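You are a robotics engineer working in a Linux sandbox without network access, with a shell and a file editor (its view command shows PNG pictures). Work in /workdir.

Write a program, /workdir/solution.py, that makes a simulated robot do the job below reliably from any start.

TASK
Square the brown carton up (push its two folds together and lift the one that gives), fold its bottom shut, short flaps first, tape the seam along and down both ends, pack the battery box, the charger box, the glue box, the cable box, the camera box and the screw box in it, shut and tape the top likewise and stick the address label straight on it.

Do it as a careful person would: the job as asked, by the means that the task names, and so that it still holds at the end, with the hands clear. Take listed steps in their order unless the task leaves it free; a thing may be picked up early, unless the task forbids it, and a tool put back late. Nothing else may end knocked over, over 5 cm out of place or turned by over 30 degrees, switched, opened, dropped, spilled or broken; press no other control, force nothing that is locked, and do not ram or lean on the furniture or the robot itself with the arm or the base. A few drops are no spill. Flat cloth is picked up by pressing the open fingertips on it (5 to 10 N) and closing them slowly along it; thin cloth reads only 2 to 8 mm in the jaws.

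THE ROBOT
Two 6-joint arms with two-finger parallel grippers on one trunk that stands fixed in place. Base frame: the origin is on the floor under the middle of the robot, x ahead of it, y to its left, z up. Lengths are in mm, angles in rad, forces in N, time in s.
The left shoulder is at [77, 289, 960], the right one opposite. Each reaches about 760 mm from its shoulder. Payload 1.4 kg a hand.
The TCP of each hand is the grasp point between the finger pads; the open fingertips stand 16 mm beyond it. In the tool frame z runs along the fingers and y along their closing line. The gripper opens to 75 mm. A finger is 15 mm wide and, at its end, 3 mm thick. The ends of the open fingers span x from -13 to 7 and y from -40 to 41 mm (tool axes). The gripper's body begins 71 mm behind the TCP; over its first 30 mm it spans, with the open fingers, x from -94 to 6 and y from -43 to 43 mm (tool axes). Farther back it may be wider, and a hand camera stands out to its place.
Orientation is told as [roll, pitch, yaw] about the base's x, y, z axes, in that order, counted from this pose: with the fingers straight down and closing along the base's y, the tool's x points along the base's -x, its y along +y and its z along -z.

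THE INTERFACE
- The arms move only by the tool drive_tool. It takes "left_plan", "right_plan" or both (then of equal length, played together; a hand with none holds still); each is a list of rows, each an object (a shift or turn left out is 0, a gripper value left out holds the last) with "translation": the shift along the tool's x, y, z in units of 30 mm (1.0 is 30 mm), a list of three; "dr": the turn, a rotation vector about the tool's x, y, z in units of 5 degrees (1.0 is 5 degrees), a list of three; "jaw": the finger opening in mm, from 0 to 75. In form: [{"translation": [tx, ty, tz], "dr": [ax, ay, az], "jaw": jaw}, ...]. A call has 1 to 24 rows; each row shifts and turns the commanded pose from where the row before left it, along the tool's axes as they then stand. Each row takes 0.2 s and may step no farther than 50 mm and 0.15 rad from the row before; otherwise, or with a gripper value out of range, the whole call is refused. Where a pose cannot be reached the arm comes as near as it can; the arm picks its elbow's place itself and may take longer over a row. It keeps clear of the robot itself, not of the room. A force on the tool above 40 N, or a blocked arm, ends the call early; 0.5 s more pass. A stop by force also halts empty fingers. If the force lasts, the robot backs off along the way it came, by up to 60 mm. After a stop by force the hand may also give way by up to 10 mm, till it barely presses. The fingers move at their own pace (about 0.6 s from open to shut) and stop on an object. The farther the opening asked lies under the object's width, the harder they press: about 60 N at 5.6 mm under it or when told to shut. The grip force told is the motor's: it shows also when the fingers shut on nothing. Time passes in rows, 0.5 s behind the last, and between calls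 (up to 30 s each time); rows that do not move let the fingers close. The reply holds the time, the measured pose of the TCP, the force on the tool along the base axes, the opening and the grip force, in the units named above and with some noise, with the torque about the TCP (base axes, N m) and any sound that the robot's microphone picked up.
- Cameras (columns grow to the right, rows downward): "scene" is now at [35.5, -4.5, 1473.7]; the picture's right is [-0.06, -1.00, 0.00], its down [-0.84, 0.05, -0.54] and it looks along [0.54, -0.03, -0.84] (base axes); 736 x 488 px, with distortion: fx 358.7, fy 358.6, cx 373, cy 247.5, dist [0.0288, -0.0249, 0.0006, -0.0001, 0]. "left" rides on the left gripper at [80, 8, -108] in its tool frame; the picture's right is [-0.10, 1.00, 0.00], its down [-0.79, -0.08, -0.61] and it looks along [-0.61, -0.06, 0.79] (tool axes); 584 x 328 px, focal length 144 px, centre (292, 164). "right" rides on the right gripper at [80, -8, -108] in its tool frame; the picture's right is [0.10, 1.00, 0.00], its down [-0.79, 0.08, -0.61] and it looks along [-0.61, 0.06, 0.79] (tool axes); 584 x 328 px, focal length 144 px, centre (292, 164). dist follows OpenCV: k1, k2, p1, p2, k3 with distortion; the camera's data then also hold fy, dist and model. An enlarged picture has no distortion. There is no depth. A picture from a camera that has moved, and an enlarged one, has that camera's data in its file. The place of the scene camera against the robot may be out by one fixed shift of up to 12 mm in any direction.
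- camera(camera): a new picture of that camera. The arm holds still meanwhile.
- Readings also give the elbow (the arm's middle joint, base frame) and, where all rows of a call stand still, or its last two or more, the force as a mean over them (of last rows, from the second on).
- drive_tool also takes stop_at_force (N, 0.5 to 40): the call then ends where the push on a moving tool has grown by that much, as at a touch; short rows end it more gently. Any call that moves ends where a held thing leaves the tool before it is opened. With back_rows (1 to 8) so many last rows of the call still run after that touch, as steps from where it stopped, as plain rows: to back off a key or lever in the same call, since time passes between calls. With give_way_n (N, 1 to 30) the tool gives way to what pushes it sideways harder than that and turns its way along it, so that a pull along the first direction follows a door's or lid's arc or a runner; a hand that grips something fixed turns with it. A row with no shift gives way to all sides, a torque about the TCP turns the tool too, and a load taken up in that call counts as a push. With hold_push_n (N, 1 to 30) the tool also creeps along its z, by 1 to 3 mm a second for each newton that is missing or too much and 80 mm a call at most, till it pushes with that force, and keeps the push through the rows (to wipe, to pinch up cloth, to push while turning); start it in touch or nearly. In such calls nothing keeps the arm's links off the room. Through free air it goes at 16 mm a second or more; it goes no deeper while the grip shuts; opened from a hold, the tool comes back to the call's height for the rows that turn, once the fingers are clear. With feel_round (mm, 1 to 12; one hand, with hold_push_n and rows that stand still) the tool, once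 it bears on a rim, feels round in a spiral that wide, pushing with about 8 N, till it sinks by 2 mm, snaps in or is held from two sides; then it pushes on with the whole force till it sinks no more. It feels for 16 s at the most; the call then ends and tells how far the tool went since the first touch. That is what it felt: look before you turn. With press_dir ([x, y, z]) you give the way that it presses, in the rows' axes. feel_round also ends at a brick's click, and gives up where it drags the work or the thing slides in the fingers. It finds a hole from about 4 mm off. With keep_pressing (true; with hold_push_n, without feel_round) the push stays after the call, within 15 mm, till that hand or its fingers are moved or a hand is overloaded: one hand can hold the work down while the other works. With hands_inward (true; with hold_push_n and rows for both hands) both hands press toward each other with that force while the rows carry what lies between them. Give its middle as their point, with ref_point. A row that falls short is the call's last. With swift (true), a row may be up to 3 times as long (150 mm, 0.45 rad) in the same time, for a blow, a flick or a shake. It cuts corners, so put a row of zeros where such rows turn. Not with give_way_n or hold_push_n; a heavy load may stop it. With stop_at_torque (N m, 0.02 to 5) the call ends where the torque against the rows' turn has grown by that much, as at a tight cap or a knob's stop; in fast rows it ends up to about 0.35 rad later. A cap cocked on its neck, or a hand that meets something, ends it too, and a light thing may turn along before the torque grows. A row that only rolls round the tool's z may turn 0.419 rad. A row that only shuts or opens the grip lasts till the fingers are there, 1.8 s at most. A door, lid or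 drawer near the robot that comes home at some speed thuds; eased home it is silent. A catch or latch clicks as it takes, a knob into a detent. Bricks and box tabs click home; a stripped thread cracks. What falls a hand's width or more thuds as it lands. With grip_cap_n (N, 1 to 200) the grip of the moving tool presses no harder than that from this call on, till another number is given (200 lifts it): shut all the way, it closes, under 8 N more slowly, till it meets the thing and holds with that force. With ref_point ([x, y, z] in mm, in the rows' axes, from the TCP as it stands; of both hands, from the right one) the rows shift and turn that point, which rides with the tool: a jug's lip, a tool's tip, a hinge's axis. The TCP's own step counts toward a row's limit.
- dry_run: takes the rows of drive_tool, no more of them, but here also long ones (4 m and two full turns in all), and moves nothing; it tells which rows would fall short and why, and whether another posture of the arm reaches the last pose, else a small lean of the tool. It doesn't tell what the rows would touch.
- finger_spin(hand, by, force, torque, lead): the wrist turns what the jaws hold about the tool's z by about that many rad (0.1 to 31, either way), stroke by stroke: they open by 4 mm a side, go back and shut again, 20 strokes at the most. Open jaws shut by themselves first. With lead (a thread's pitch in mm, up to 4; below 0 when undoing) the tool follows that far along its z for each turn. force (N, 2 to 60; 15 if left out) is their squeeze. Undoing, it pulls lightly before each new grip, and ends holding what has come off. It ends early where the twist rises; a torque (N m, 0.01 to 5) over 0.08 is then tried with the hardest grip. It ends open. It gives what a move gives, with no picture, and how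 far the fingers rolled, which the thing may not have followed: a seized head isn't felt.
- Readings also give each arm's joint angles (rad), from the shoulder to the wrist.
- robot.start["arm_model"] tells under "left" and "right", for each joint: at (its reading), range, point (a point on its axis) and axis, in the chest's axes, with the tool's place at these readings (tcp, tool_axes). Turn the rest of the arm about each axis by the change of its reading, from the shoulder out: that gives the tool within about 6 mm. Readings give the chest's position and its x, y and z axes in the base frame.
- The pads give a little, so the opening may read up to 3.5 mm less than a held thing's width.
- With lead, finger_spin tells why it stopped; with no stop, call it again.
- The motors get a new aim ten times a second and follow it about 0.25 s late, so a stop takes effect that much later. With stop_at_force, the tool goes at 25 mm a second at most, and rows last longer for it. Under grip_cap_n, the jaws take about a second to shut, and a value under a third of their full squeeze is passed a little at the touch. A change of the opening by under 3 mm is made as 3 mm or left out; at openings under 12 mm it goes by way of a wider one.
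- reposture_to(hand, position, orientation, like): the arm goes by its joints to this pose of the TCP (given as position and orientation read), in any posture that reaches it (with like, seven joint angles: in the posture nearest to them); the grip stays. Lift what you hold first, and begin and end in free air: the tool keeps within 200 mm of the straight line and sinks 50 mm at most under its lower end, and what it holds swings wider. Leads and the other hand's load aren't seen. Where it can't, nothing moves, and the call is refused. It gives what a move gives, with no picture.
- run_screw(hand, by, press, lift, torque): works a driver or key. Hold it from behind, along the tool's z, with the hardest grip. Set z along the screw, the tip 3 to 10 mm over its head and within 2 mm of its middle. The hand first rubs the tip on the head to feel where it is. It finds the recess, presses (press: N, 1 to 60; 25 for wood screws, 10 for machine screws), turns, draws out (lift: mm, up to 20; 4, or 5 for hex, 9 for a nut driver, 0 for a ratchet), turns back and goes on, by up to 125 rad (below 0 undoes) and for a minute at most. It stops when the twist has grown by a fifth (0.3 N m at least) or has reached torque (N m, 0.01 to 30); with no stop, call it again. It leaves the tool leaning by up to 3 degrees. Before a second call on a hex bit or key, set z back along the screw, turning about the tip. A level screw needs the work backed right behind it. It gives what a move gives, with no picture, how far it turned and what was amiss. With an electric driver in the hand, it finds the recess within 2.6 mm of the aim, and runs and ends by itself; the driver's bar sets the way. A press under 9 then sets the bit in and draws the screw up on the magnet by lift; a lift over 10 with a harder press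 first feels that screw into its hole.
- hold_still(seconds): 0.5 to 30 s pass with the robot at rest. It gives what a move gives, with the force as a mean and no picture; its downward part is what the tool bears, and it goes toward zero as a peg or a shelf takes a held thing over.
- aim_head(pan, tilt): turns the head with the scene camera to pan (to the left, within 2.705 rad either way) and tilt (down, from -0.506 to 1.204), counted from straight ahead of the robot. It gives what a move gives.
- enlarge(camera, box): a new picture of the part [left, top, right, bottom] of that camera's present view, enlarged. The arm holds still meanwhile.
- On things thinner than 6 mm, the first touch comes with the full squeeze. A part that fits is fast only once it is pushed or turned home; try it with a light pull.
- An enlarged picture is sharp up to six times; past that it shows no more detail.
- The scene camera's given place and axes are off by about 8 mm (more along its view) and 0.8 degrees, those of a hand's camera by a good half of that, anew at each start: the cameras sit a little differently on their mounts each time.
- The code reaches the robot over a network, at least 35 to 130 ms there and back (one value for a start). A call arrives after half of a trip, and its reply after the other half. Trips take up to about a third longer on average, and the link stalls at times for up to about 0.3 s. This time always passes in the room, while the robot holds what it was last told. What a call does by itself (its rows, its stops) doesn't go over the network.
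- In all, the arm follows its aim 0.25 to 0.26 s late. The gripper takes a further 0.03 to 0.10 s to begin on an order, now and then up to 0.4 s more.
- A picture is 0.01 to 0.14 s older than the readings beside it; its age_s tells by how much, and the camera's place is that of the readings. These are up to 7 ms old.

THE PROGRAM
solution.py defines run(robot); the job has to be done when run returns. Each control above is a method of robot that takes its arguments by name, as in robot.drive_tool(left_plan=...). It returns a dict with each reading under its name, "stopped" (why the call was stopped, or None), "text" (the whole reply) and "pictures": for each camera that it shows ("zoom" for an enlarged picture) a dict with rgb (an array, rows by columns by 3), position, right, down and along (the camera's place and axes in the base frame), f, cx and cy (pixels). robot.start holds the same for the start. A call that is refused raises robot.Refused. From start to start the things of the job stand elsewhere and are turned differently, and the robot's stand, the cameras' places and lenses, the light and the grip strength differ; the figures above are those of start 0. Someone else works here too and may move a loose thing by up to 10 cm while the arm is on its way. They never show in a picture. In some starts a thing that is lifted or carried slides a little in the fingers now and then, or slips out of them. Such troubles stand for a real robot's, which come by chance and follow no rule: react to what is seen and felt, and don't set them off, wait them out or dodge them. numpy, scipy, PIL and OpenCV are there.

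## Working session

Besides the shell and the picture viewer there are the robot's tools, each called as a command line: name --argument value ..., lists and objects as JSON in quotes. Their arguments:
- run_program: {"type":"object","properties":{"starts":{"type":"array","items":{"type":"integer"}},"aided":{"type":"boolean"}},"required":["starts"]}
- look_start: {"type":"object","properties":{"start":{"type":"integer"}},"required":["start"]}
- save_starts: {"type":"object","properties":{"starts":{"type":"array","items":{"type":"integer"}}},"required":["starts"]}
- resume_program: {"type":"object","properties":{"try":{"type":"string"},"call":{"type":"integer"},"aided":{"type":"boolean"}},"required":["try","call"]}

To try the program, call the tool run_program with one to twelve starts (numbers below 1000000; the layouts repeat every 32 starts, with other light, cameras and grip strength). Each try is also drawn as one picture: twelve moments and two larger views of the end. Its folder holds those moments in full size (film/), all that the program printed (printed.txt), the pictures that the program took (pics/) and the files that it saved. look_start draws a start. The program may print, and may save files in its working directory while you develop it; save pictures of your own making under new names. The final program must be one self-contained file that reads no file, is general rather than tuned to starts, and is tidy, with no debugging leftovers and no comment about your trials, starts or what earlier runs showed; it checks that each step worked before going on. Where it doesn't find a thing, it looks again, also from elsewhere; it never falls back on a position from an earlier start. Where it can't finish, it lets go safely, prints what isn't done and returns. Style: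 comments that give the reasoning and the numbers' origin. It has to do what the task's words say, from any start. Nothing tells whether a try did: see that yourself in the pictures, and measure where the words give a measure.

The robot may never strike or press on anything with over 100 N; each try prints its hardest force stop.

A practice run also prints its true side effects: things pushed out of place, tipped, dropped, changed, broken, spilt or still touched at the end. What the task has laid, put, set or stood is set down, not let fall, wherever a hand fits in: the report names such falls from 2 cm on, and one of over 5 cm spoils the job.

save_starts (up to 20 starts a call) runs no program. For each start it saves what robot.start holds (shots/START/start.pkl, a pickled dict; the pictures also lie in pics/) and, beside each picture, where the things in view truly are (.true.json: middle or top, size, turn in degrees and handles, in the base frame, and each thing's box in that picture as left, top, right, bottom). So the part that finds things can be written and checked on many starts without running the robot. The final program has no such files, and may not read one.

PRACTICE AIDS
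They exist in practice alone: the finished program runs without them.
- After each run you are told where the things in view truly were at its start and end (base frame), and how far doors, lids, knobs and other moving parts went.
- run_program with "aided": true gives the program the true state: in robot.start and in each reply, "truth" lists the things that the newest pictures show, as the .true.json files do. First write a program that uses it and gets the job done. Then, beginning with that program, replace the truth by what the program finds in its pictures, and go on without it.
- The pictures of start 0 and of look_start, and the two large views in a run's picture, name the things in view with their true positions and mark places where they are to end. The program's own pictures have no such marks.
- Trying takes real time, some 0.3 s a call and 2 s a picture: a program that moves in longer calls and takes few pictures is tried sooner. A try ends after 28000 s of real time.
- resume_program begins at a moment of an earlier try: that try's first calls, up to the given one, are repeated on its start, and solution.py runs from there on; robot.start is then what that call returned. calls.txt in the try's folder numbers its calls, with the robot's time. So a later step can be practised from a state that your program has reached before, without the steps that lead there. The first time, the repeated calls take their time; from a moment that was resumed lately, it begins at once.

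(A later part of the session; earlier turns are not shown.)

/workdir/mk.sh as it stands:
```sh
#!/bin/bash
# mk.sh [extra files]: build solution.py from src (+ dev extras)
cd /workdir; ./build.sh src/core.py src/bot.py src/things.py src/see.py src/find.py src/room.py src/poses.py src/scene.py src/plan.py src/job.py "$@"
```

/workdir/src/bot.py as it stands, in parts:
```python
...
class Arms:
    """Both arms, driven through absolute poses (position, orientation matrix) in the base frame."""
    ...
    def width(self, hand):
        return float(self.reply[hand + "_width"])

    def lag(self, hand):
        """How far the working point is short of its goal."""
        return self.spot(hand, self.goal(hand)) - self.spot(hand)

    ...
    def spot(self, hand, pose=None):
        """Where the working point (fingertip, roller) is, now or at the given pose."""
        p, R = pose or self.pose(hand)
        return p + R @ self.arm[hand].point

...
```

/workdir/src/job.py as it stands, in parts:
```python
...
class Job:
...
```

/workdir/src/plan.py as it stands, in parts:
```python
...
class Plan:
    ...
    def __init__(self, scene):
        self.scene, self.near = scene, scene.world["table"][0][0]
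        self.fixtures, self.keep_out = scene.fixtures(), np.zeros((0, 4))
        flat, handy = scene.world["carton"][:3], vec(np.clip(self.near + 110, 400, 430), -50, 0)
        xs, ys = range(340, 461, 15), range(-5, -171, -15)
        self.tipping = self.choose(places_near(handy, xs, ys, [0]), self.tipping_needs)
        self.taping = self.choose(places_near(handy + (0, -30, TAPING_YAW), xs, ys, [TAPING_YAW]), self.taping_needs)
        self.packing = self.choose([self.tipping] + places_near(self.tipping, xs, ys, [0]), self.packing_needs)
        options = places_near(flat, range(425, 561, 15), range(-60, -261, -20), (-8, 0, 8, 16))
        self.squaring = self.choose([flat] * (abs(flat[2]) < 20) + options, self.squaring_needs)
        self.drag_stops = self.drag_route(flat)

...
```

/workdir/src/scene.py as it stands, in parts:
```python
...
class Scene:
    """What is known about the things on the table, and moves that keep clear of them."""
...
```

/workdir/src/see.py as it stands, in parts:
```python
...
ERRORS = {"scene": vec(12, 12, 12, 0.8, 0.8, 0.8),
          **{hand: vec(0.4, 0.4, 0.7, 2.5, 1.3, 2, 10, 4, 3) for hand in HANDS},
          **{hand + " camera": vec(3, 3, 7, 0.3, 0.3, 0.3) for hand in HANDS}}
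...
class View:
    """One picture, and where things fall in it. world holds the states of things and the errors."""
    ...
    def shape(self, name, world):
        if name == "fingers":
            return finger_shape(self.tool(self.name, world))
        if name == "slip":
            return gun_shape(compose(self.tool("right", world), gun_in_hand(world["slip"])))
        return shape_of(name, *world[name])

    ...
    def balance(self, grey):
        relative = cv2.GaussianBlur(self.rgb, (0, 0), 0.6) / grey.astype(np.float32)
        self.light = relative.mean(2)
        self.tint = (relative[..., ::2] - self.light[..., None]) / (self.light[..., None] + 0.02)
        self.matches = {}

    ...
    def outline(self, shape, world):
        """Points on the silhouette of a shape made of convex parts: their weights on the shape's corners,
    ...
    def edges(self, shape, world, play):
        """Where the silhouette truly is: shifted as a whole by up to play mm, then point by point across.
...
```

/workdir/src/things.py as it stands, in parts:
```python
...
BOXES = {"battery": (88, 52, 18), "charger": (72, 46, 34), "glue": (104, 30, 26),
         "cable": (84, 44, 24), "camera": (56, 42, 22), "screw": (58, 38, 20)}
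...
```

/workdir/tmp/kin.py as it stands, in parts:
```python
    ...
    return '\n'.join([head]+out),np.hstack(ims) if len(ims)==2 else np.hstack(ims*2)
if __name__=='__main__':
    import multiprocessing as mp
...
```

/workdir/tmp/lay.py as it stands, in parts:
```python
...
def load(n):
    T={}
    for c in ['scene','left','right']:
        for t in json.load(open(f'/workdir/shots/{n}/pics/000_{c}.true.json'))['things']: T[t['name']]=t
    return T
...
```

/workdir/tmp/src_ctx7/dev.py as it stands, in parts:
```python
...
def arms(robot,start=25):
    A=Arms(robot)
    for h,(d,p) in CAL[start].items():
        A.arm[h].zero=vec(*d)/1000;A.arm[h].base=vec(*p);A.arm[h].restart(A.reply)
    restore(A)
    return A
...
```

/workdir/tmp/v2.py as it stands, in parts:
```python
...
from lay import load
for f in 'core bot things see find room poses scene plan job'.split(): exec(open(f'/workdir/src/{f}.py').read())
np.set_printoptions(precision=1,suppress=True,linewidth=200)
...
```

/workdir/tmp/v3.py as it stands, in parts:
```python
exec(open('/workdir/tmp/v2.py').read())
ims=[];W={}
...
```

```bash
cd /workdir && sed -i "s|exec(open(f'/workdir/src/{f}.py').read())|exec(compile(open(f'/workdir/src/{f}.py').read(),f'/workdir/src/{f}.py','exec'))|" tmp/v2.py && sed -i 's/self.choose(\[flat\] \* (abs(flat\[2\]) < 20) + options/self.choose([flat] + options if abs(flat[2]) < 20 else options/' src/plan.py; export OMP_NUM_THREADS=1; time python3 tmp/kin.py -v 26
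```

```text
look round
make room
     put battery [256.  39.  30.] -> [236. 368. -90.]
     put gun [ 399. -623.    5.] -> [ 411. -658.   20.]
     put camera [505. 207. 126.] -> [326. 398.   0.]
     put cable [287. 148. 101.] -> [401. 368. -90.]
square the carton up
     slide_flat [ 455. -180.   -8.]Traceback (most recent call last):
  File "/workdir/tmp/kin.py", line 103, in <module>
    for text,im in (mp.Pool(2).imap(go,N) if len(N)>1 else map(go,N)): print(text,flush=True);ims.append(im)
                    ^^^^^^^^^^^^^^^^^^^^^^^^^^^^^^^^^^^^^^^^^^^^^^^^
  File "/workdir/tmp/kin.py", line 88, in go
    try: step()
         ~~~~^^
  File "/workdir/src/job.py", line 271, in square_up
    self.square_once()
    ~~~~~~~~~~~~~~~~^^
  File "/workdir/src/job.py", line 235, in square_once
    self.hold_ledge()
    ~~~~~~~~~~~~~~~^^
  File "/workdir/src/job.py", line 216, in hold_ledge
    scene.go("left", ledge_pose(self.carton, -150, TABLE + 30), jaw=0, but=["carton"] * (self.carton[WALLS] < 10))
                                                                           ~~~~~~~~~~~^~~~~~~~~~~~~~~~~~~~~~~~~~~
TypeError: can't multiply sequence by non-int of type 'numpy.bool'

real	0m7.701s
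user	0m7.605s
sys	0m0.056s
```

```bash
cd /workdir && sed -i 's/but=\["carton"\] \* (self.carton\[WALLS\] < 10))/but=["carton"] if self.carton[WALLS] < 10 else ())/' src/job.py; export OMP_NUM_THREADS=1; time python3 tmp/kin.py -v 26
```

```text
look round
make room
     put battery [256.  39.  30.] -> [236. 368. -90.]
     put gun [ 399. -623.    5.] -> [ 411. -658.   20.]
     put camera [505. 207. 126.] -> [326. 398.   0.]
     put cable [287. 148. 101.] -> [401. 368. -90.]
square the carton up
     slide_flat [ 455. -180.   -8.]
turn its bottom up
     carry
     carry
fold the short bottom flaps
fold the long bottom flaps
tape the bottom
     carry
     put gun [ 411. -658.   20.] -> [ 411. -658.   20.]
stand it upright
     carry
     carry
     carry
pack the battery box
pack the charger box
pack the glue box
pack the cable box
pack the camera box
pack the screw box
fold the short top flaps
fold the long top flaps
tape the top
     carry
     put gun [ 411. -658.   20.] -> [ 411. -658.   20.]
stick the label on
put the tape gun back
     put gun [ 411. -658.   20.] -> [ 399. -623.    5.]
clear the hands
26: near 201 tip [340. -50.   0.] tape [400. -80.  42.] pack [340. -50.   0.] sq [ 455. -180.   -8.] {'put': 7, 'slide_flat': 1, 'carry': 7} calls 548 pics 76 T 1183 cpu 25 []/workdir/src/bot.py:119: UserWarning: Gimbal lock detected. Setting third angle to zero since it is not possible to uniquely determine all angles.
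  self.send(commands[first:first + 25], jaw or {}, options)

real	0m25.014s
user	0m24.631s
sys	0m0.042s
```

```bash
cd /workdir && export OMP_NUM_THREADS=1; time python3 -W ignore tmp/kin.py
```

```text
20: near 246 tip [400. -50.   0.] tape [415. -80.  42.] pack [385. -35.   0.] sq [440. -60.   8.] {'put': 9, 'slide_flat': 3, 'carry': 8} calls 572 pics 83 T 1229 cpu 26 []
  FAILED stick the label on: the left hand cannot reach [526. -67. 834.] in go>stick_label>take_label>go
  left stand -6 __init__>__init__>square_up>square_once>hold_ledge (square the carton up)
7: near 339 tip [415. -35.   0.] tape [430. -65.  42.] pack [400. -20.   0.] sq [515. -80.   0.] {'put': 4, 'slide_flat': 1, 'carry': 2} calls 152 pics 23 T 356 cpu 8 []
  FAILED fold the long bottom flaps: the right hand cannot reach [ 523.  -48. 1042.] in go>crease_long_flaps>come_to_flaps>go
26: near 201 tip [340. -50.   0.] tape [400. -80.  42.] pack [340. -50.   0.] sq [ 455. -180.   -8.] {'put': 7, 'slide_flat': 1, 'carry': 7} calls 548 pics 76 T 1183 cpu 23 []
19: near 237 tip [400. -50.   0.] tape [430. -65.  42.] pack [385. -35.   0.] sq [470. -60.   8.] {'put': 6, 'slide_flat': 1, 'carry': 8} calls 550 pics 77 T 1180 cpu 23 []
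18: near 204 tip [355. -50.   0.] tape [415. -80.  42.] pack [355. -50.   0.] sq [ 455. -240.   -8.] {'put': 10, 'slide_flat': 1, 'carry': 7} calls 578 pics 82 T 1222 cpu 27 []
  left carton -8 __init__>__init__>stick_label>take_label (stick the label on)
  left reach 0 __init__>__init__>stick_label>take_label (stick the label on)
real	0m57.843s
user	1m44.602s
sys	0m0.318s
```

View /workdir/tmp/t.png

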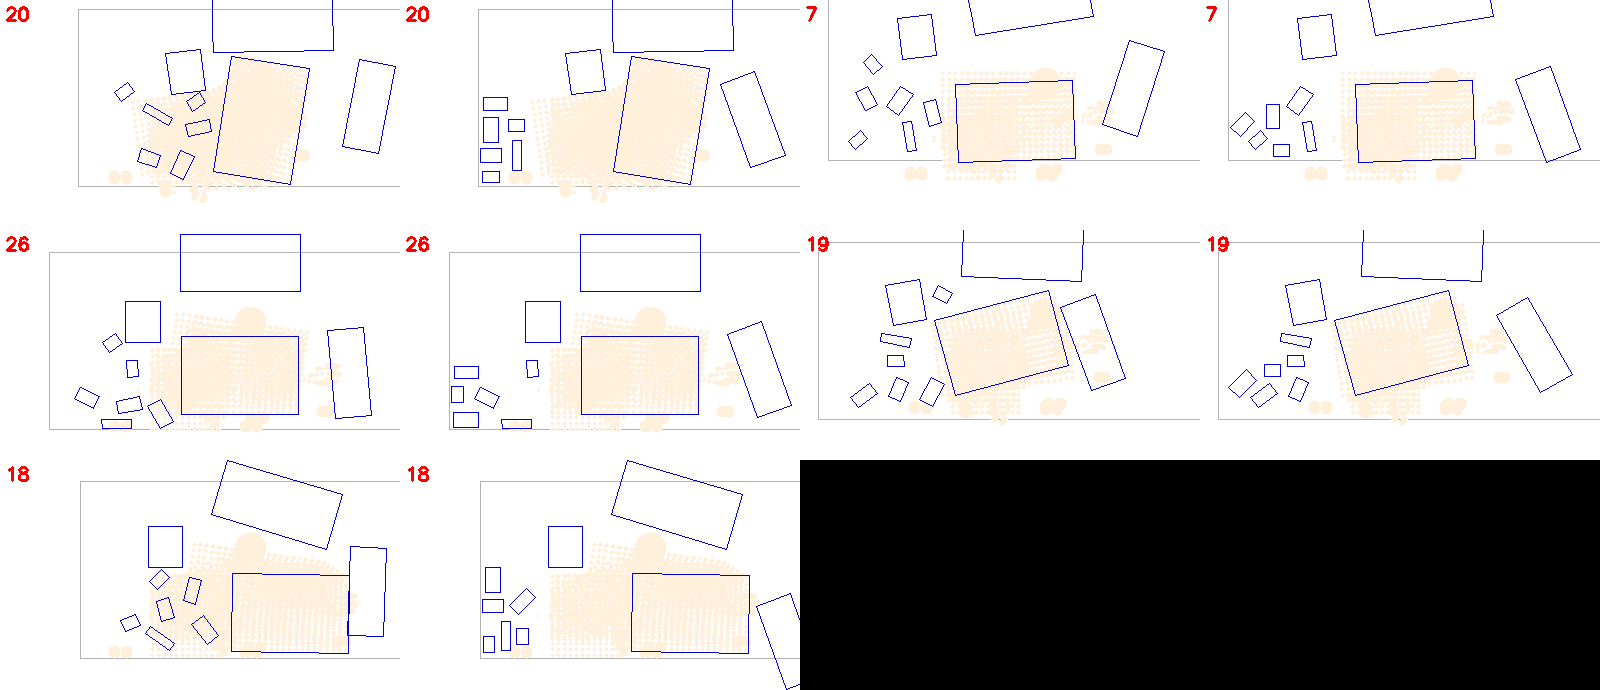

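```bash
cd /workdir && cat > src/dbg.py <<'E'


# ======== development logging (never part of the final file)
import copy, pickle, time, traceback
np.set_printoptions(precision=1, suppress=True, linewidth=250)
LOGF = open('log.txt', 'w'); REC = {'views': {}, 'fits': [], 'states': []}; TRUTH = {}; NOW = {'n': 0, 't': 0, 'depth': 0}
def log(*a):
    print(f"[{NOW['n']:3d} {NOW['t']:4.0f}]" + ' ' * NOW['depth'], *a, file=LOGF, flush=True)
class Spy:
    def __init__(s, robot): s._r = robot; s.start = robot.start; s.Refused = robot.Refused
    def __getattr__(s, name):
        f = getattr(s._r, name)
        def g(**k):
            r = f(**k); NOW['n'] += 1; NOW['t'] = r.get('t', NOW['t'])
            for t in r.get('truth', []): TRUTH[t['name'].replace('brown carton ', '')] = dict(t, n=NOW['n'])
            return r
        return g
def true_of(name):
    if name == 'carton':
        s = ''
        if 'inside' in TRUTH: s += f"inside {TRUTH['inside'].get('top')} {TRUTH['inside'].get('yaw')} "
        for k, t in TRUTH.items():
            if 'now' in t and t['n'] == NOW['n'] and k != 'back wall': s += ''.join(w[0] for w in k.replace(' flap', '').split()) + f"={t['now']:.0f} "
        return s
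    t = TRUTH.get({'gun': 'red tape gun', 'slip': 'red tape gun', 'label': 'address label'}.get(name, name + ' box'))
    return t and f"{t.get('centre')} {t.get('yaw')} tilt {t.get('tilt')} @{t['n']}"
_look = Scene.look
def look(self, camera, box=None):
    v = _look(self, camera, box); v.n = NOW['n']
    REC['views'][v.n] = {k: x for k, x in vars(v).items() if k not in ('rgb', 'light', 'tint', 'matches')}; REC['grey'] = self.grey
    return v
Scene.look = look
_fit = fit
def fit(world, views, names, free, plays):
    before = copy.deepcopy(world); t0 = time.process_time(); share = _fit(world, views, names, free, plays)
    REC['fits'].append((NOW['n'], before, [v.n for v in views], names, free, plays, share, copy.deepcopy(world)))
    if len(names) == 1: log(f'FIT {names[0]} {share:.2f}', [v.n for v in views], world[names[0]], '| true', true_of(names[0]))
    else: log(f'FIT {share:.2f} cpu {time.process_time() - t0:.1f}', {k: world[k] for k in free if k in ERRORS})
    return share
_send = Arms.send
def send(self, commands, jaw, options):
    try: _send(self, commands, jaw, options)
    finally:
        r = self.reply
        log(f'm{len(commands) - 1}', *(f"{h[0]}:{np.round(self.spot(h)).astype(int)} lag{np.round(self.lag(h)).astype(int)} P{np.round(self.arm[h].push).astype(int)} w{self.width(h):.0f}" for h in commands[0]),
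            r['stopped'] or '', *(v for k, v in r.items() if 'sound' in k or 'heard' in k or 'reach' in k))
Arms.send = send
def traced(name, f):
    def g(self, *a, **k):
        log('>', name, *(x for x in a if isinstance(x, (str, int)) or (isinstance(x, np.ndarray) and x.size < 5))); NOW['depth'] += 1
        try: return f(self, *a, **k)
        except Exception as e:
            log('EXC', name, repr(e)); raise
        finally: NOW['depth'] -= 1
    return g
for _n in ('look_round make_room take put park slide_flat hold_ledge square_once carry fold_short_flaps crease_long_flaps see_gun_in_hand shut_long_flaps lay_tape tape pack '
           'take_label stick_label return_gun back_off').split():
    if hasattr(Job, _n): setattr(Job, _n, traced(_n, getattr(Job, _n)))
STOP_AFTER = None
_attempt = Job.attempt
def attempt(self, name, step):
    log('=====', name)
    REC['states'].append((NOW['n'], name, pickle.dumps((self.world, {h: vars(a) for h, a in self.arms.arm.items()}, self.scene.on_table, self.scene.feeder, self.scene.grey,
                                                        self.held, self.packed, self.gun_home, self.plan and {k: v for k, v in vars(self.plan).items() if k != 'scene'}))))
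    try: ok = _attempt(self, name, step)
    except Exception:
        log(traceback.format_exc()); print(traceback.format_exc()[-700:]); ok = False
    if name == 'look round' and ok:
        REC['world'] = copy.deepcopy(self.world); p = self.plan
        log('PLAN', p.tipping, p.taping, p.packing, p.squaring, 'table', self.world['table'].ravel(), 'board', self.world['board'])
        for k in ('carton', 'gun', 'label', *BOXES): log(k, self.world[k][:3], true_of(k))
    pickle.dump(REC, open('rec.pkl', 'wb'))
    return ok and name != STOP_AFTER
Job.attempt = attempt
_run = run
def run(robot):
    _run(Spy(robot))
E
./mk.sh src/dbg.py && echo ok
```

```text
ok
```

run_program --starts '[25,26,19]' --aided true

```text
start 25: the program ran to its end; ended at 228 s after 121 calls; force stops 0; side effects: none; picture: runs/062_start25/film.png
truly, at the start (base frame, mm): battery box middle [387.0, 116.0, 749.0], turned -144.0 degrees; brown carton inside top [445.0, -105.0, 828.0], turned -90.0 degrees; charger box middle [601.0, 267.0, 757.0], turned 140.0 degrees; glue box middle [444.0, 211.0, 753.0], turned -178.0 degrees; cable box middle [515.0, 85.0, 752.0], turned -2.0 degrees; camera box middle [432.0, 336.0, 751.0], turned -15.0 degrees; screw box middle [550.0, 158.0, 750.0], turned -67.0 degrees; address label middle [665.0, 150.0, 815.0], turned -90.0 degrees; brown carton left bottom flap middle [400.0, -70.0, 749.0], turned to 0.0 degrees (shut 90.0, open 0.0); brown carton front bottom flap middle [396.0, -105.0, 742.0], turned to 0.0 degrees (shut 90.0, open 0.0); brown carton left wall middle [490.0, -70.0, 749.0], turned to 2.0 degrees (shut 90.0, open 0.0); brown carton back bottom flap middle [396.0, -275.0, 752.0], turned to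 0.0 degrees (shut 90.0, open 0.0); brown carton back wall middle [490.0, -275.0, 752.0], turned to 178.0 degrees (shut 90.0, open 0.0); brown carton left top flap middle [580.0, -70.0, 749.0], turned to 0.0 degrees (shut 90.0, open 0.0); brown carton front top flap middle [584.0, -105.0, 742.0], turned to 0.0 degrees (shut 90.0, open 0.0); brown carton back top flap middle [584.0, -275.0, 752.0], turned to 0.0 degrees (shut 90.0, open 0.0)
truly, at the end (base frame, mm): brown carton middle [490.0, -105.0, 742.0], turned -90.0 degrees; battery box middle [387.0, 116.0, 749.0], turned -144.0 degrees; brown carton inside top [445.0, -105.0, 828.0], turned -90.0 degrees; charger box middle [601.0, 267.0, 757.0], turned 140.0 degrees; glue box middle [444.0, 211.0, 753.0], turned -178.0 degrees; cable box middle [515.0, 85.0, 752.0], turned -2.0 degrees; camera box middle [432.0, 336.0, 751.0], turned -15.0 degrees; screw box middle [550.0, 158.0, 750.0], turned -67.0 degrees; address label middle [665.0, 150.0, 815.0], turned -90.0 degrees; brown carton right bottom flap middle [400.0, -310.0, 745.0], turned to -0.0 degrees (shut 90.0, open 0.0); brown carton back bottom flap middle [396.0, -275.0, 752.0], turned to 0.0 degrees (shut 90.0, open 0.0); red tape gun middle [499.0, -573.0, 769.0], turned 5.0 degrees
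truly, parts that move: brown carton left bottom flap turns from 90 (shut) to 0 (open) degrees: 0 at the start, 0 to 0 on the way, 0 at the end; brown carton front bottom flap turns from 90 (shut) to 0 (open) degrees: 0 at the start, 0 to 0 on the way, 0 at the end; brown carton left wall turns from 90 (shut) to 0 (open) degrees: 2 at the start, 2 to 2 on the way, 2 at the end; brown carton back bottom flap turns from 90 (shut) to 0 (open) degrees: 0 at the start, 0 to 0 on the way, 0 at the end; brown carton back wall turns from 90 (shut) to 0 (open) degrees: 178 at the start, 178 to 178 on the way, 178 at the end; brown carton left top flap turns from 90 (shut) to 0 (open) degrees: 0 at the start, 0 to 0 on the way, 0 at the end; brown carton front top flap turns from 90 (shut) to 0 (open) degrees: 0 at the start, 0 to 0 on the way, 0 at the end; brown carton back top flap turns from 90 (shut) to 0 (open) degrees: 0 at the start, 0 to 0 on the way, 0 at the end
make room: the charger could not be picked up
make room: the charger could not be picked up
make room: the charger could not be picked up
Not done: make room; square the carton up; turn its bottom up; fold the short bottom flaps; fold the long bottom flaps; tape the bottom; stand it upright; pack the battery box; pack the charger box; pack the glue box; pack the cable box; pack the camera box; pack the screw box; fold the short top flaps; fold the long top flaps; tape the top; stick the label on; put the tape gun back; clear the hands

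start 26: the program ran to its end; ended at 371 s after 211 calls; force stops 0; side effects: none; picture: runs/062_start26/film.png
truly, at the start (base frame, mm): brown carton middle [390.0, -155.0, 742.0], turned -90.0 degrees; battery box middle [256.0, 39.0, 749.0], turned 30.0 degrees; brown carton inside top [345.0, -155.0, 828.0], turned -90.0 degrees; charger box middle [313.0, 295.0, 757.0], turned 63.0 degrees; glue box middle [221.0, 191.0, 753.0], turned -89.0 degrees; cable box middle [287.0, 148.0, 752.0], turned 101.0 degrees; camera box middle [505.0, 207.0, 751.0], turned 126.0 degrees; screw box middle [414.0, 137.0, 750.0], turned -177.0 degrees; address label middle [565.0, 100.0, 815.0], turned -90.0 degrees; brown carton left bottom flap middle [300.0, -120.0, 749.0], turned to 0.0 degrees (shut 90.0, open 0.0); brown carton front bottom flap middle [296.0, -155.0, 742.0], turned to 0.0 degrees (shut 90.0, open 0.0); brown carton left wall middle [390.0, -120.0, 749.0], turned to 2.0 degrees (shut 90.0, open 0.0); brown carton left top flap middle [480.0, -120.0, 749.0], turned to 0.0 degrees (shut 90.0, open 0.0); brown carton front top flap middle [484.0, -155.0, 742.0], turned to 0.0 degrees (shut 90.0, open 0.0); brown carton back bottom flap middle [296.0, -325.0, 752.0], turned to 0.0 degrees (shut 90.0, open 0.0); brown carton back wall middle [390.0, -325.0, 752.0], turned to 178.0 degrees (shut 90.0, open 0.0)
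truly, at the end (base frame, mm): brown carton middle [464.0, -159.0, 742.0], turned -97.0 degrees; battery box middle [393.0, 384.0, 749.0], turned 0.0 degrees; charger box middle [313.0, 295.0, 757.0], turned 63.0 degrees; glue box middle [221.0, 191.0, 753.0], turned -89.0 degrees; cable box middle [235.0, 372.0, 752.0], turned 90.0 degrees; camera box middle [389.0, 293.0, 751.0], turned 90.0 degrees; screw box middle [303.0, 401.0, 750.0], turned 180.0 degrees; address label middle [565.0, 100.0, 815.0], turned -90.0 degrees; brown carton right wall middle [451.0, -276.0, 829.0], turned to 92.7 degrees (shut 90.0, open 0.0); brown carton left wall middle [479.0, -34.0, 829.0], turned to 92.7 degrees (shut 90.0, open 0.0); brown carton right bottom flap middle [361.0, -265.0, 829.0], turned to -0.0 degrees (shut 90.0, open 0.0); brown carton left bottom flap middle [390.0, -23.0, 829.0], turned to 0.2 degrees (shut 90.0, open 0.0); brown carton right top flap middle [540.0, -287.0, 828.0], turned to -0.0 degrees (shut 90.0, open 0.0); brown carton left top flap middle [569.0, -45.0, 828.0], turned to 0.0 degrees (shut 90.0, open 0.0); label feeder middle [591.0, 100.0, 777.0], turned -90.0 degrees; brown carton back wall middle [465.0, -151.0, 915.0], turned to 87.3 degrees (shut 90.0, open 0.0)
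truly, parts that move: brown carton left bottom flap turns from 90 (shut) to 0 (open) degrees: 0 at the start, 0 to 0.3 on the way, 0.2 at the end; brown carton front bottom flap turns from 90 (shut) to 0 (open) degrees: 0 at the start, -0.1 to 0 on the way, -0 at the end; brown carton left wall turns from 90 (shut) to 0 (open) degrees: 2 at the start, 2 to 93 on the way, 92.7 at the end; brown carton left top flap turns from 90 (shut) to 0 (open) degrees: 0 at the start, 0 to 0 on the way, 0 at the end; brown carton front top flap turns from 90 (shut) to 0 (open) degrees: 0 at the start, 0 to 0 on the way, 0 at the end; brown carton back bottom flap turns from 90 (shut) to 0 (open) degrees: 0 at the start, 0 to 0 on the way, 0 at the end; brown carton back wall turns from 90 (shut) to 0 (open) degrees: 178 at the start, 45 to 178 on the way, 87.3 at the end; brown carton back top flap turns from 90 (shut) to 0 (open) degrees: 0 at the start, 0 to 0 on the way, 0 at the end
turn its bottom up: the carton is not where it was
turn its bottom up: the carton is not where it was
turn its bottom up: the carton is not where it was
Not done: turn its bottom up; fold the short bottom flaps; fold the long bottom flaps; tape the bottom; stand it upright; pack the battery box; pack the charger box; pack the glue box; pack the cable box; pack the camera box; pack the screw box; fold the short top flaps; fold the long top flaps; tape the top; stick the label on; put the tape gun back; clear the hands

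start 19: the program ran to its end; ended at 557 s after 306 calls; force stops 0; side effects: order gun is still touched; picture: runs/062_start19/film.png
truly, at the start (base frame, mm): battery box middle [333.0, 139.0, 749.0], turned -29.0 degrees; brown carton inside top [439.0, -35.0, 828.0], turned -75.0 degrees; charger box middle [343.0, 254.0, 757.0], turned -23.0 degrees; glue box middle [514.0, 265.0, 753.0], turned 80.0 degrees; cable box middle [321.0, 376.0, 752.0], turned -53.0 degrees; camera box middle [673.0, 101.0, 751.0], turned -119.0 degrees; screw box middle [441.0, 265.0, 750.0], turned 91.0 degrees; address label middle [633.0, 225.0, 815.0], turned -80.0 degrees; brown carton left bottom flap middle [386.0, -13.0, 749.0], turned to 0.0 degrees (shut 90.0, open 0.0); brown carton front bottom flap middle [391.0, -48.0, 742.0], turned to 0.0 degrees (shut 90.0, open 0.0); brown carton left wall middle [473.0, 11.0, 749.0], turned to 2.0 degrees (shut 90.0, open 0.0); brown carton back bottom flap middle [436.0, -212.0, 752.0], turned to 0.0 degrees (shut 90.0, open 0.0); brown carton back wall middle [526.0, -187.0, 752.0], turned to 178.0 degrees (shut 90.0, open 0.0); brown carton left top flap middle [560.0, 34.0, 749.0], turned to 0.0 degrees (shut 90.0, open 0.0); label feeder middle [659.0, 230.0, 777.0], turned -80.0 degrees; brown carton back top flap middle [617.0, -163.0, 752.0], turned to 0.0 degrees (shut 90.0, open 0.0)
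truly, at the end (base frame, mm): brown carton middle [354.0, -111.0, 876.0], turned -47.0 degrees; battery box middle [360.0, 448.0, 749.0], turned -44.0 degrees; brown carton inside top [418.0, -52.0, 921.0], turned -47.0 degrees; charger box middle [343.0, 254.0, 757.0], turned -23.0 degrees; glue box middle [514.0, 265.0, 753.0], turned 80.0 degrees; cable box middle [321.0, 376.0, 752.0], turned -53.0 degrees; camera box middle [404.0, 344.0, 751.0], turned -88.0 degrees; screw box middle [441.0, 265.0, 750.0], turned 91.0 degrees; address label middle [633.0, 225.0, 815.0], turned -80.0 degrees; red tape gun middle [222.0, 103.0, 1038.0], turned -47.0 degrees; brown carton left wall middle [335.0, 37.0, 876.0], turned to 89.6 degrees (shut 90.0, open 0.0); brown carton left bottom flap middle [364.0, 5.0, 922.0], turned to 91.9 degrees (shut 90.0, open 0.0); brown carton left top flap middle [335.0, 37.0, 787.0], turned to 0.0 degrees (shut 90.0, open 0.0); brown carton front bottom flap middle [386.0, -82.0, 927.0], turned to 90.3 degrees (shut 90.0, open 0.0); brown carton back bottom flap middle [450.0, -23.0, 927.0], turned to 90.3 degrees (shut 90.0, open 0.0); brown carton back wall middle [482.0, 7.0, 876.0], turned to 90.4 degrees (shut 90.0, open 0.0)
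truly, parts that move: brown carton left bottom flap turns from 90 (shut) to 0 (open) degrees: 0 at the start, 0 to 155.4 on the way, 91.9 at the end; brown carton front bottom flap turns from 90 (shut) to 0 (open) degrees: 0 at the start, -0.1 to 90.4 on the way, 90.3 at the end; brown carton left wall turns from 90 (shut) to 0 (open) degrees: 2 at the start, 2 to 93 on the way, 89.6 at the end; brown carton back bottom flap turns from 90 (shut) to 0 (open) degrees: 0 at the start, 0 to 90.4 on the way, 90.3 at the end; brown carton back wall turns from 90 (shut) to 0 (open) degrees: 178 at the start, 45 to 178 on the way, 90.4 at the end; brown carton left top flap turns from 90 (shut) to 0 (open) degrees: 0 at the start, 0 to 0 on the way, 0 at the end; brown carton back top flap turns from 90 (shut) to 0 (open) degrees: 0 at the start, 0 to 0.4 on the way, 0.4 at the end; brown carton front top flap turns from 90 (shut) to 0 (open) degrees: 0 at the start, -0.2 to 1.3 on the way, 0.8 at the end
tape the bottom: a move was cut short ({'right': 'row 1 (row 1: the arm would meet the other arm; short by 13.0 mm and 0.017 rad)'})
tape the bottom: the right hand has no clear way to [ 616. -277. 1082.]
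backing off: a move was cut short ({'right': "row 2 (row 2: the arm would meet the robot's body; short by 10.0 mm and 0.0 rad)"})
tape the bottom: the right hand has no clear way to [ 615. -277. 1082.]
backing off: a move was cut short ({'right': "row 1 (row 1: the arm would meet the robot's body; short by 7.0 mm and 0.0 rad)"})
Not done: tape the bottom; stand it upright; pack the battery box; pack the charger box; pack the glue box; pack the cable box; pack the camera box; pack the screw box; fold the short top flaps; fold the long top flaps; tape the top; stick the label on; put the tape gun back; clear the hands
```

```bash
cd /workdir; grep -v ' m[0-9]' runs/062_start25/log.txt | cut -c1-230 | head -50
```

```text
[  0    0] ===== look round
[  0    0] > look_round
[  4    9]  FIT gun 0.97 [4] [ 490.6 -574.2    4.4] | true [499.0, -573.0, 769.0] 5.0 tilt 0 @4
[  4    9]  FIT carton 1.00 [4] [ 483.8 -111.    -0.4    2.     0.     0.     0.     0.     0.     0.     0.     0.     0. ] | true inside [445.0, -105.0, 828.0] -90.0 bb=0 
[  4    9]  FIT label 1.00 [4] [658.3 140.9   0.2 815. ] | true [665.0, 150.0, 815.0] -90.0 tilt 0 @4
[  4    9]  FIT battery 1.00 [4] [382.7 107.5  36.3] | true [387.0, 116.0, 749.0] -144.0 tilt 0 @4
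[  4    9]  FIT charger 0.97 [4] [594.5 257.3 -40. ] | true [601.0, 267.0, 757.0] 140.0 tilt 0 @4
[  4    9]  FIT glue 1.00 [4] [439.4 202.8   2.5] | true [444.0, 211.0, 753.0] -178.0 tilt 0 @4
[  4    9]  FIT cable 1.00 [4] [509.6  77.1  -1.8] | true [515.0, 85.0, 752.0] -2.0 tilt 0 @4
[  4    9]  FIT camera 0.88 [4] [428.2 326.2 -16.1] | true [432.0, 336.0, 751.0] -15.0 tilt 0 @4
[  4    9]  FIT screw 1.00 [4] [546.6 150.4 -56.8] | true [550.0, 158.0, 750.0] -67.0 tilt 0 @4
[ 23   46]  FIT 0.73 cpu 1.1 {'left': array([ 0.1,  0.1,  0. ,  4.4, -1.1, -1. , 15.5, -3.9, -2.5]), 'left camera': array([ 0.2, -1.4,  7.4, -0.6, -0.1, -0.3])}
[ 40   79]  FIT 0.73 cpu 1.0 {'right': array([-0.8,  0.1,  0.9,  0.7, -0.6, -3.4,  4.6, -2.3, -0.4]), 'right camera': array([ 1.1, -0.4, -9.7, -0.1,  0.6,  0.3])}
[ 40   79]  FIT 0.79 cpu 2.6 {'scene': array([ -2.6,   1.4, -10.3,  -0.2,  -0.1,  -0.2]), 'left': array([-0.2,  0.3, -0.1,  4.4, -1. , -0.9,  7.7,  0.6, -2.2]), 'right': array([-0.3,  0.1,  0.8,  0.8, -0.6, -3.4,  1.3, -1.8, -0.8]
[ 40   79]  FIT gun 0.97 [5] [ 488.4 -573.6    5.3] | true [499.0, -573.0, 769.0] 5.0 tilt 0 @40
[ 40   79]  FIT label 1.00 [6] [654.  148.6   0.2 815. ] | true [665.0, 150.0, 815.0] -90.0 tilt 0 @40
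[ 40   79] PLAN [400. -50.   0.] [430. -65.  42.] [385. -50.   0.] [ 485. -120.    0.] table [ 282. -853.  902.  476.] board [ 777.  -209.5    0. ]
[ 40   79] carton [ 479.5 -106.4    0.2] inside [445.0, -105.0, 828.0] -90.0 bb=0 
[ 40   79] gun [ 488.4 -573.6    5.3] [499.0, -573.0, 769.0] 5.0 tilt 0 @40
[ 40   79] label [654.  148.6   0.2] [665.0, 150.0, 815.0] -90.0 tilt 0 @40
[ 40   79] battery [376.7 113.9  35.9] [387.0, 116.0, 749.0] -144.0 tilt 0 @40
[ 40   79] charger [588.9 265.4 -40. ] [601.0, 267.0, 757.0] 140.0 tilt 0 @40
[ 40   79] glue [433.  209.9   2.8] [444.0, 211.0, 753.0] -178.0 tilt 0 @40
[ 40   79] cable [504.2  83.5  -1.7] [515.0, 85.0, 752.0] -2.0 tilt 0 @40
[ 40   79] camera [420.9 334.4 -14.7] [432.0, 336.0, 751.0] -15.0 tilt 0 @40
[ 40   79] screw [539.2 156.8 -65.8] [550.0, 158.0, 750.0] -67.0 tilt 0 @40
[ 40   79] ===== make room
[ 40   79] > make_room
[ 40   79]  > park charger
[ 40   79]   > take charger
[ 42   88]    FIT charger 0.00 [42] [603.2 272.9 -31.7] | true [601.0, 267.0, 757.0] 140.0 tilt 0 @42
[ 46   94]    FIT charger 1.00 [46] [589.4 265.6 -39.9] | true [601.0, 267.0, 757.0] 140.0 tilt 0 @46
[ 46   94]   > take charger
[ 48   99]    FIT charger 0.00 [48] [589.4 265.6 -39.9] | true [601.0, 267.0, 757.0] 140.0 tilt 0 @48
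[ 52  105]    FIT charger 1.00 [52] [589.4 265.6 -39.9] | true [601.0, 267.0, 757.0] 140.0 tilt 0 @52
[ 52  105]   > take charger
[ 54  111]    FIT charger 0.19 [54] [598.8 281.7 -39.7] | true [601.0, 267.0, 757.0] 140.0 tilt 0 @54
[ 58  117]    FIT charger 1.00 [58] [589.4 265.6 -39.9] | true [601.0, 267.0, 757.0] 140.0 tilt 0 @58
[ 58  117]   > take charger
[ 60  122]    FIT charger 0.16 [60] [597.4 282.8 -39.2] | true [601.0, 267.0, 757.0] 140.0 tilt 0 @60
[ 64  128]    FIT charger 1.00 [64] [589.4 265.6 -39.9] | true [601.0, 267.0, 757.0] 140.0 tilt 0 @64
[ 64  128]   EXC park Failed('the charger could not be picked up')
[ 64  128]  EXC make_room Failed('the charger could not be picked up')
[ 64  128] > back_off
[ 67  132] > make_room
[ 67  132]  > park charger
[ 67  132]   > take charger
[ 69  136]    FIT charger 0.00 [69] [589.4 265.6 -39.9] | true [601.0, 267.0, 757.0] 140.0 tilt 0 @69
[ 73  142]    FIT charger 1.00 [73] [589.4 265.6 -39.9] | true [601.0, 267.0, 757.0] 140.0 tilt 0 @73
[ 73  142]   > take charger
```

```bash
cd /workdir && grep -v ' m[0-9]' runs/062_start26/log.txt | cut -c1-250 | tail -n +26 | head -50; echo; grep -A200 '> lay_tape' runs/062_start19/log.txt | cut -c1-200 | head -70
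```

```text
[ 40   77] screw [412.4 141.8   3.9] [414.0, 137.0, 750.0] -177.0 tilt 0 @40
[ 40   77] ===== make room
[ 40   77] > make_room
[ 40   77]  > park cable
[ 40   77]   > take cable
[ 42   89]    FIT cable 0.93 [42] [284.2 151.  -79.5] | true [287.0, 148.0, 752.0] 101.0 tilt 0 @42
[ 50   98]   > put left [230. 374. -90.]
[ 57  107]    FIT cable 0.95 [57] [230.3 375.4 -90. ] | true [235.0, 372.0, 752.0] 90.0 tilt 0 @57
[ 57  107]  > park screw
[ 57  107]   > take screw
[ 59  110]    FIT screw 1.00 [59] [412.  140.7   3.7] | true [414.0, 137.0, 750.0] -177.0 tilt 0 @59
[ 68  120]   > put left [305. 404.   0.]
[ 76  130]    FIT screw 1.00 [76] [299.8 404.    0.3] | true [303.0, 401.0, 750.0] 180.0 tilt 0 @76
[ 76  130]  > park battery
[ 76  130]   > take battery
[ 78  133]    FIT battery 0.75 [78] [253.8  42.8  29.5] | true [256.0, 39.0, 749.0] 30.0 tilt 0 @78
[ 85  141]   > put left [395. 389.   0.]
[ 93  152]    FIT battery 1.00 [93] [389.1 388.9   0.5] | true [393.0, 384.0, 749.0] 0.0 tilt 0 @93
[ 93  152]  > park gun
[ 93  152]   > take gun
[ 95  155]    FIT gun 0.68 [95] [ 398.6 -620.6    5.7] | true [399.0, -623.0, 769.0] 5.0 tilt 0 @95
[103  164]   > put right [ 430. -635.   20.]
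[110  171]    FIT gun 0.66 [110] [ 429.1 -639.4   19.8] | true [429.0, -641.0, 769.0] 19.0 tilt 0 @110
[110  171]  > park camera
[110  171]   > take camera
[112  174]    FIT camera 0.98 [112] [503.5 210.7 -53.5] | true [505.0, 207.0, 751.0] 126.0 tilt 0 @112
[121  183]   > put left [395. 299. -90.]
[127  191]    FIT camera 1.00 [127] [386.9 299.5 -89.1] | true [389.0, 293.0, 751.0] 90.0 tilt 0 @127
[127  191] ===== square the carton up
[130  197] FIT carton 0.95 [130] [ 388.3 -150.4    0.1    2.     0.     0.     0.     0.     0.     0.     0.     0.     0. ] | true inside [345.0, -155.0, 828.0] -90.0 bb=0 rb=-0 rw=2 
[130  197] > slide_flat [ 455. -160.   -8.]
[144  229] FIT carton 0.91 [144] [ 449.4 -163.4   -8.9    2.     0.     0.     0.     0.     0.     0.     0.     0.     0. ] | true inside [407.0, -161.0, 828.0] -99.0 bb=0 rb=-0 rw=2 
[144  229] > square_once
[144  229]  > hold_ledge
[147  238]   FIT carton 0.66 [147] [ 451.  -166.3   -8.5    2.     0.     0.     0.     0.     0.     0.     0.     0.     0. ] | true inside [407.0, -161.0, 828.0] -99.0 lb=0 fb=0 lw=2 bb=0 rb=-0 rw=2 
[167  264]  FIT carton 0.88 [167] [ 458.2 -159.7   -8.1   35.1    0.     0.     0.     0.     0.     0.     0.     0.     0. ] | true inside [416.0, -158.0, 828.0] -98.0 lb=0 fb=-0 bb=0 rb=-0 rw=36 rt=-0 
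[180  310] FIT carton 0.78 [180] [ 461.5 -146.2   -6.8   89.7    1.2    0.     0.     3.9    0.2   -0.6    0.7    0.     0. ] | true inside [420.0, -154.0, 829.0] -97.0 rb=-0 rw=93 
[180  310] ===== turn its bottom up
[181  310] FIT carton 0.87 [181] [ 461.7 -154.7   -6.7   92.5    0.4    0.     0.5    2.     0.1    0.1    0.8    0.     0. ] | true inside [420.0, -154.0, 829.0] -97.0 rb=-0 rw=93 
[181  310] > carry
[186  320]  FIT carton 0.36 [185, 186] [ 462.4 -156.7   -6.8   94.5    0.4    0.     0.5    2.     0.1    0.1    0.8    0.     0. ] | true inside [420.0, -154.0, 829.0] -97.0 lb=0 lw=93 lt=0 rb=-0 rw=93 rt=-0 
[186  320]  EXC carry Failed('the carton is not where it was')
[186  320] > back_off
[192  333] FIT carton 0.89 [192] [ 461.8 -154.8   -6.7   92.5    0.5    0.     0.4    1.8    0.1    0.2    0.8    0.     0. ] | true inside [420.0, -154.0, 829.0] -97.0 rb=-0 rw=93 
[192  333] > carry
[197  342]  FIT carton 0.36 [196, 197] [ 462.4 -156.4   -6.7   94.2    0.5    0.     0.4    1.8    0.1    0.2    0.8    0.     0. ] | true inside [420.0, -154.0, 829.0] -97.0 lb=0 lw=93 lt=0 rb=-0 rw=93 rt=-0 
[197  342]  EXC carry Failed('the carton is not where it was')
[197  342] > back_off
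[203  356] FIT carton 0.88 [203] [ 461.9 -154.9   -6.7   92.6    0.6    0.     0.3    1.7    0.1    0.2    0.8    0.     0. ] | true inside [420.0, -154.0, 829.0] -97.0 rb=-0 rw=93 
[203  356] > carry

[260  474]  > lay_tape
[261  480]   m24 r:[ 619 -451  934] lag[ 21 168 144] P[0 0 0] w22 
[262  485]   m21 r:[ 642 -283 1075] lag[-2 -1  4] P[0 0 0] w22 
[262  485]   > shut_long_flaps [425.4 -67.8  41.9]
[263  491]    m24 l:[ 365  -10 1045] lag[ 30 -24 -39] P[0 0 0] w75 
[264  492]    m2 l:[ 393  -36 1005] lag[3 2 1] P[0 0 0] w75 
[265  493]    m1 l:[ 396  -34 1007] lag[ 0  0 -1] P[0 0 0] w75 
[266  494]    m4 l:[395 -34 975] lag[0 0 0] P[0 0 0] w68 
[267  495]    m2 l:[389 -27 950] lag[ 7 -7 13] P[ 0  0 -5] w58 
[268  496]    m3 l:[386 -24 927] lag[  9 -10  22] P[ 0  0 -9] w48 
[269  498]    m3 l:[396 -34 925] lag[-1  0  6] P[  2  -2 -11] w42 
[270  499]   m4 r:[ 621 -259 1040] lag[-1 -2  3] P[0 0 0] w22 
[270  499]   > see_gun_in_hand
[272  499]    FIT slip 0.55 [271, 272] [ 6.5 -0.7 -1.1 -1.4 -3.   1.3] | true [611.0, -255.0, 978.0] 122.0 tilt 94 @272
[273  500]   m2 r:[ 524 -185  872] lag[-5 -1  3] P[0 0 0] w22 
[274  502]   m3 r:[ 501 -164  874] lag[10 -8  1] P[-3  3  0] w22  rip
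[275  502]   m2 r:[ 501 -154  875] lag[ 4 -6  0] P[-3  3  0] w22 
[276  504]   m7 r:[ 504 -151  920] lag[-3 -3 -2] P[-3  3  1] w22  rip
[277  505]   m1 r:[ 490 -142  936] lag[  9 -13 -12] P[-3  3  1] w22  rip
[278  507]   m6 r:[ 468 -128  935] lag[16 -9  7] P[-1  1 -4] w22 
[279  509]   m8 r:[451 -96 934] lag[ 5 -4  1] P[-1  1 -6] w22  rip
[280  511]   m6 r:[429 -69 934] lag[ 3 -5  0] P[-1  1 -6] w22  rip
[281  512]   m4 l:[396 -34 972] lag[-1  0 -1] P[0 0 0] w42 
[282  516]   m14 l:[453   0 968] lag[ 2 -1  2] P[0 0 0] w0 
[283  518]   m7 l:[453   5 927] lag[ 2 -6  3] P[  0   0 -11] w0 
[284  521]   m10 r:[403 -40 934] lag[ 5 -8  0] P[-1  1 -6] w22  rip, rip
[285  524]   m11 r:[381 -16 934] lag[ 3 -7  0] P[-1  1 -6] w22  rip, rip
[286  528]   m18 r:[362   7 933] lag[ 2 -8  1] P[-1  1 -6] w22  rip
[287  532]   m17 r:[343  26 934] lag[ 0 -6 -1] P[-1  1 -6] w22  rip, rip
[288  533]   m4 r:[329  43 927] lag[  6 -16   7] P[-1  1 -4] w22 
[289  534]   m1 r:[324  44 913] lag[  8 -14  21] P[-1  1 -4] w22 
[290  536]   m6 r:[321  35 905] lag[1 7 3] P[ 3 -3 -1] w22 
[291  537]   m2 r:[326  38 904] lag[ 2  4 -4] P[ 3 -3 -1] w22 
[292  538]   m4 r:[328  50 892] lag[  2  -8 -16] P[ 3 -3 -1] w22 
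[293  540]   m4 r:[300  57 874] lag[ 3 11  2] P[0 0 0] w22 
[294  540]   m12 r:[300  56 874] lag[0 0 0] P[0 0 0] w22  row 1 (row 1: the arm would meet the other arm; short by 13.0 mm and 0.017 rad)
[294  540]   EXC lay_tape Failed("a move was cut short ({'right': 'row 1 (row 1: the arm would meet the other arm; short by 13.0 mm and 0.017 rad)'})")
[294  540]  EXC tape Failed("a move was cut short ({'right': 'row 1 (row 1: the arm would meet the other arm; short by 13.0 mm and 0.017 rad)'})")
[294  540] > back_off
[295  542]  m3 l:[452   5 932] lag[ 0  0 -4] P[0 0 0] w0 r:[301  54 876] lag[ 0  2 -2] P[0 0 0] w22 
[296  543]  m6 l:[456  32 983] lag[2 0 1] P[0 0 0] w0 
[297  545]  m5 r:[273  38 906] lag[-1 -2  3] P[0 0 0] w22 
[297  545] > tape
[298  550]  m21 l:[147 538 984] lag[4 4 0] P[0 0 0] w0 
[299  550]  FIT carton 0.54 [299] [408.5 -54.4  42.6  88.7  78.3  54.9  82.4  52.4   0.5 -13.8   0.8   1.6   1. ] | true inside [418.0, -52.0, 921.0] -47.0 lb=92 fb=90 lw=90 bb=90 lt=0 
[299  550]  > lay_tape
[299  550]   EXC lay_tape Failed('the right hand has no clear way to [ 616. -277. 1082.]')
[299  550]  EXC tape Failed('the right hand has no clear way to [ 616. -277. 1082.]')
[299  550] > back_off
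[300  552]  m3 l:[143 536 983] lag[4 3 1] P[0 0 0] w0 r:[276  38 906] lag[-3  0  0] P[0 0 0] w22 
[301  552]  m1 l:[143 536 983] lag[4 3 1] P[0 0 0] w0 
[302  553]  m5 r:[271  36 907] lag[0 0 0] P[0 0 0] w22  row 2 (row 2: the arm would meet the robot's body; short by 10.0 mm and 0.0 rad)
[302  553]  EXC back_off Failed('a move was cut short ({\'right\': "row 2 (row 2: the arm would meet the robot\'s body; short by 10.0 mm and 0.0 rad)"})')
[302  553] > tape
[303  553]  FIT carton 0.57 [303] [408.2 -54.1  42.6  88.5  77.9  56.   82.5  54.7   1.  -20.4   0.8   1.6   1. ] | true inside [418.0, -52.0, 921.0] -47.0 lb=92 fb=90 lw=90 bb=90 lt=0 
[303  553]  > lay_tape
[303  553]   EXC lay_tape Failed('the right hand has no clear way to [ 615. -277. 1082.]')
[303  553]  EXC tape Failed('the right hand has no clear way to [ 615. -277. 1082.]')
[303  553] > back_off
[304  555]  m3 l:[141 534 983] lag[3 2 0] P[0 0 0] w0 r:[272  37 907] lag[-1 -2  0] P[0 0 0] w22 
[305  556]  m1 l:[141 534 983] lag[3 2 0] P[0 0 0] w0 
[306  557]  m5 r:[271  37 908] lag[0 0 0] P[0 0 0] w22  row 1 (row 1: the arm would meet the robot's body; short by 7.0 mm and 0.0 rad)
[306  557]  EXC back_off Failed('a move was cut short ({\'right\': "row 1 (row 1: the arm would meet the robot\'s body; short by 7.0 mm and 0.0 rad)"})')
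```

```bash
cd /workdir && cat > tmp/rf.py <<'E'
"""rf.py RUN:CALL ... : redo the recorded fits at those calls with the present code, and draw them"""
exec(open('/workdir/tmp/v2.py').read())
import glob
def rec(run):
    d=glob.glob(f'/workdir/runs/{run}*')[0];return d,pickle.load(open(d+'/rec.pkl','rb'))
def view_of(d,R,n):
    v=View.__new__(View);vars(v).update(R['views'][n]);f=glob.glob(f'{d}/pics/{n:03d}_*.png')
    f=[x for x in f if x.endswith((v.name+'.png','zoom.png'))][0]
    v.rgb=cv2.imread(f)[:,:,::-1].astype(np.float32);v.balance(R['grey'][v.name]);return v
def drawfit(v,names,w,s=1):
    im=cv2.resize(v.rgb[:,:,::-1].astype(np.uint8),None,fx=s,fy=s,interpolation=cv2.INTER_CUBIC)
    for n in names:
        if n=='fingers' and v.name=='scene': continue
        sh=v.shape(n,w)
        for p in v.outline(sh,w)[1]:
            if np.isfinite(p).all() and abs(p).max()<5000: cv2.circle(im,(int(p[0]*s),int(p[1]*s)),1,(255,0,255),-1)
        for p in v.edges(sh,w,4)[2]: cv2.circle(im,(int(p[0]*s),int(p[1]*s)),1,(0,255,0),-1)
    return im
def tile(ims,cols=2,W=760):
    ims=[cv2.resize(im,(W,int(im.shape[0]*W/im.shape[1])),interpolation=cv2.INTER_AREA) for im in ims];ims+=[ims[0]*0]*(-len(ims)%cols);rows=[]
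    for i in range(0,len(ims),cols):
        H=max(im.shape[0] for im in ims[i:i+cols]);rows.append(np.hstack([np.pad(im,((0,H-im.shape[0]),(0,0),(0,0))) for im in ims[i:i+cols]]))
    cv2.imwrite('/workdir/tmp/t.png',np.vstack(rows))
if __name__=='__main__':
    ims=[]
    for a in sys.argv[1:]:
        run,n=a.split(':');d,R=rec(run)
        _,w,vs,names,free,plays,share,after=[f for f in R['fits'] if f[0]==int(n)][0]
        V=[view_of(d,R,k) for k in vs];sh=fit(w,V,names,free,plays);print(a,names,'%.2f was %.2f'%(sh,share),[w[k] for k in free])
        ims+=[drawfit(v,names,w,2) for v in V]
    tile(ims,2 if len(ims)<5 else 3,760 if len(ims)<5 else 560)
E
python3 tmp/rf.py 062_start25:42 062_start25:54 062_start26:186 062_start19:272
```

```text
Traceback (most recent call last):
  File "/workdir/tmp/rf.py", line 29, in <module>
    V=[view_of(d,R,k) for k in vs];sh=fit(w,V,names,free,plays);print(a,names,'%.2f was %.2f'%(sh,share),[w[k] for k in free])
       ~~~~~~~^^^^^^^
  File "/workdir/tmp/rf.py", line 8, in view_of
    f=[x for x in f if x.endswith((v.name+'.png','zoom.png'))][0]
      ~~~~~~~~~~~~~~~~~~~~~~~~~~~~~~~~~~~~~~~~~~~~~~~~~~~~~~~~^^^
IndexError: list index out of range
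```

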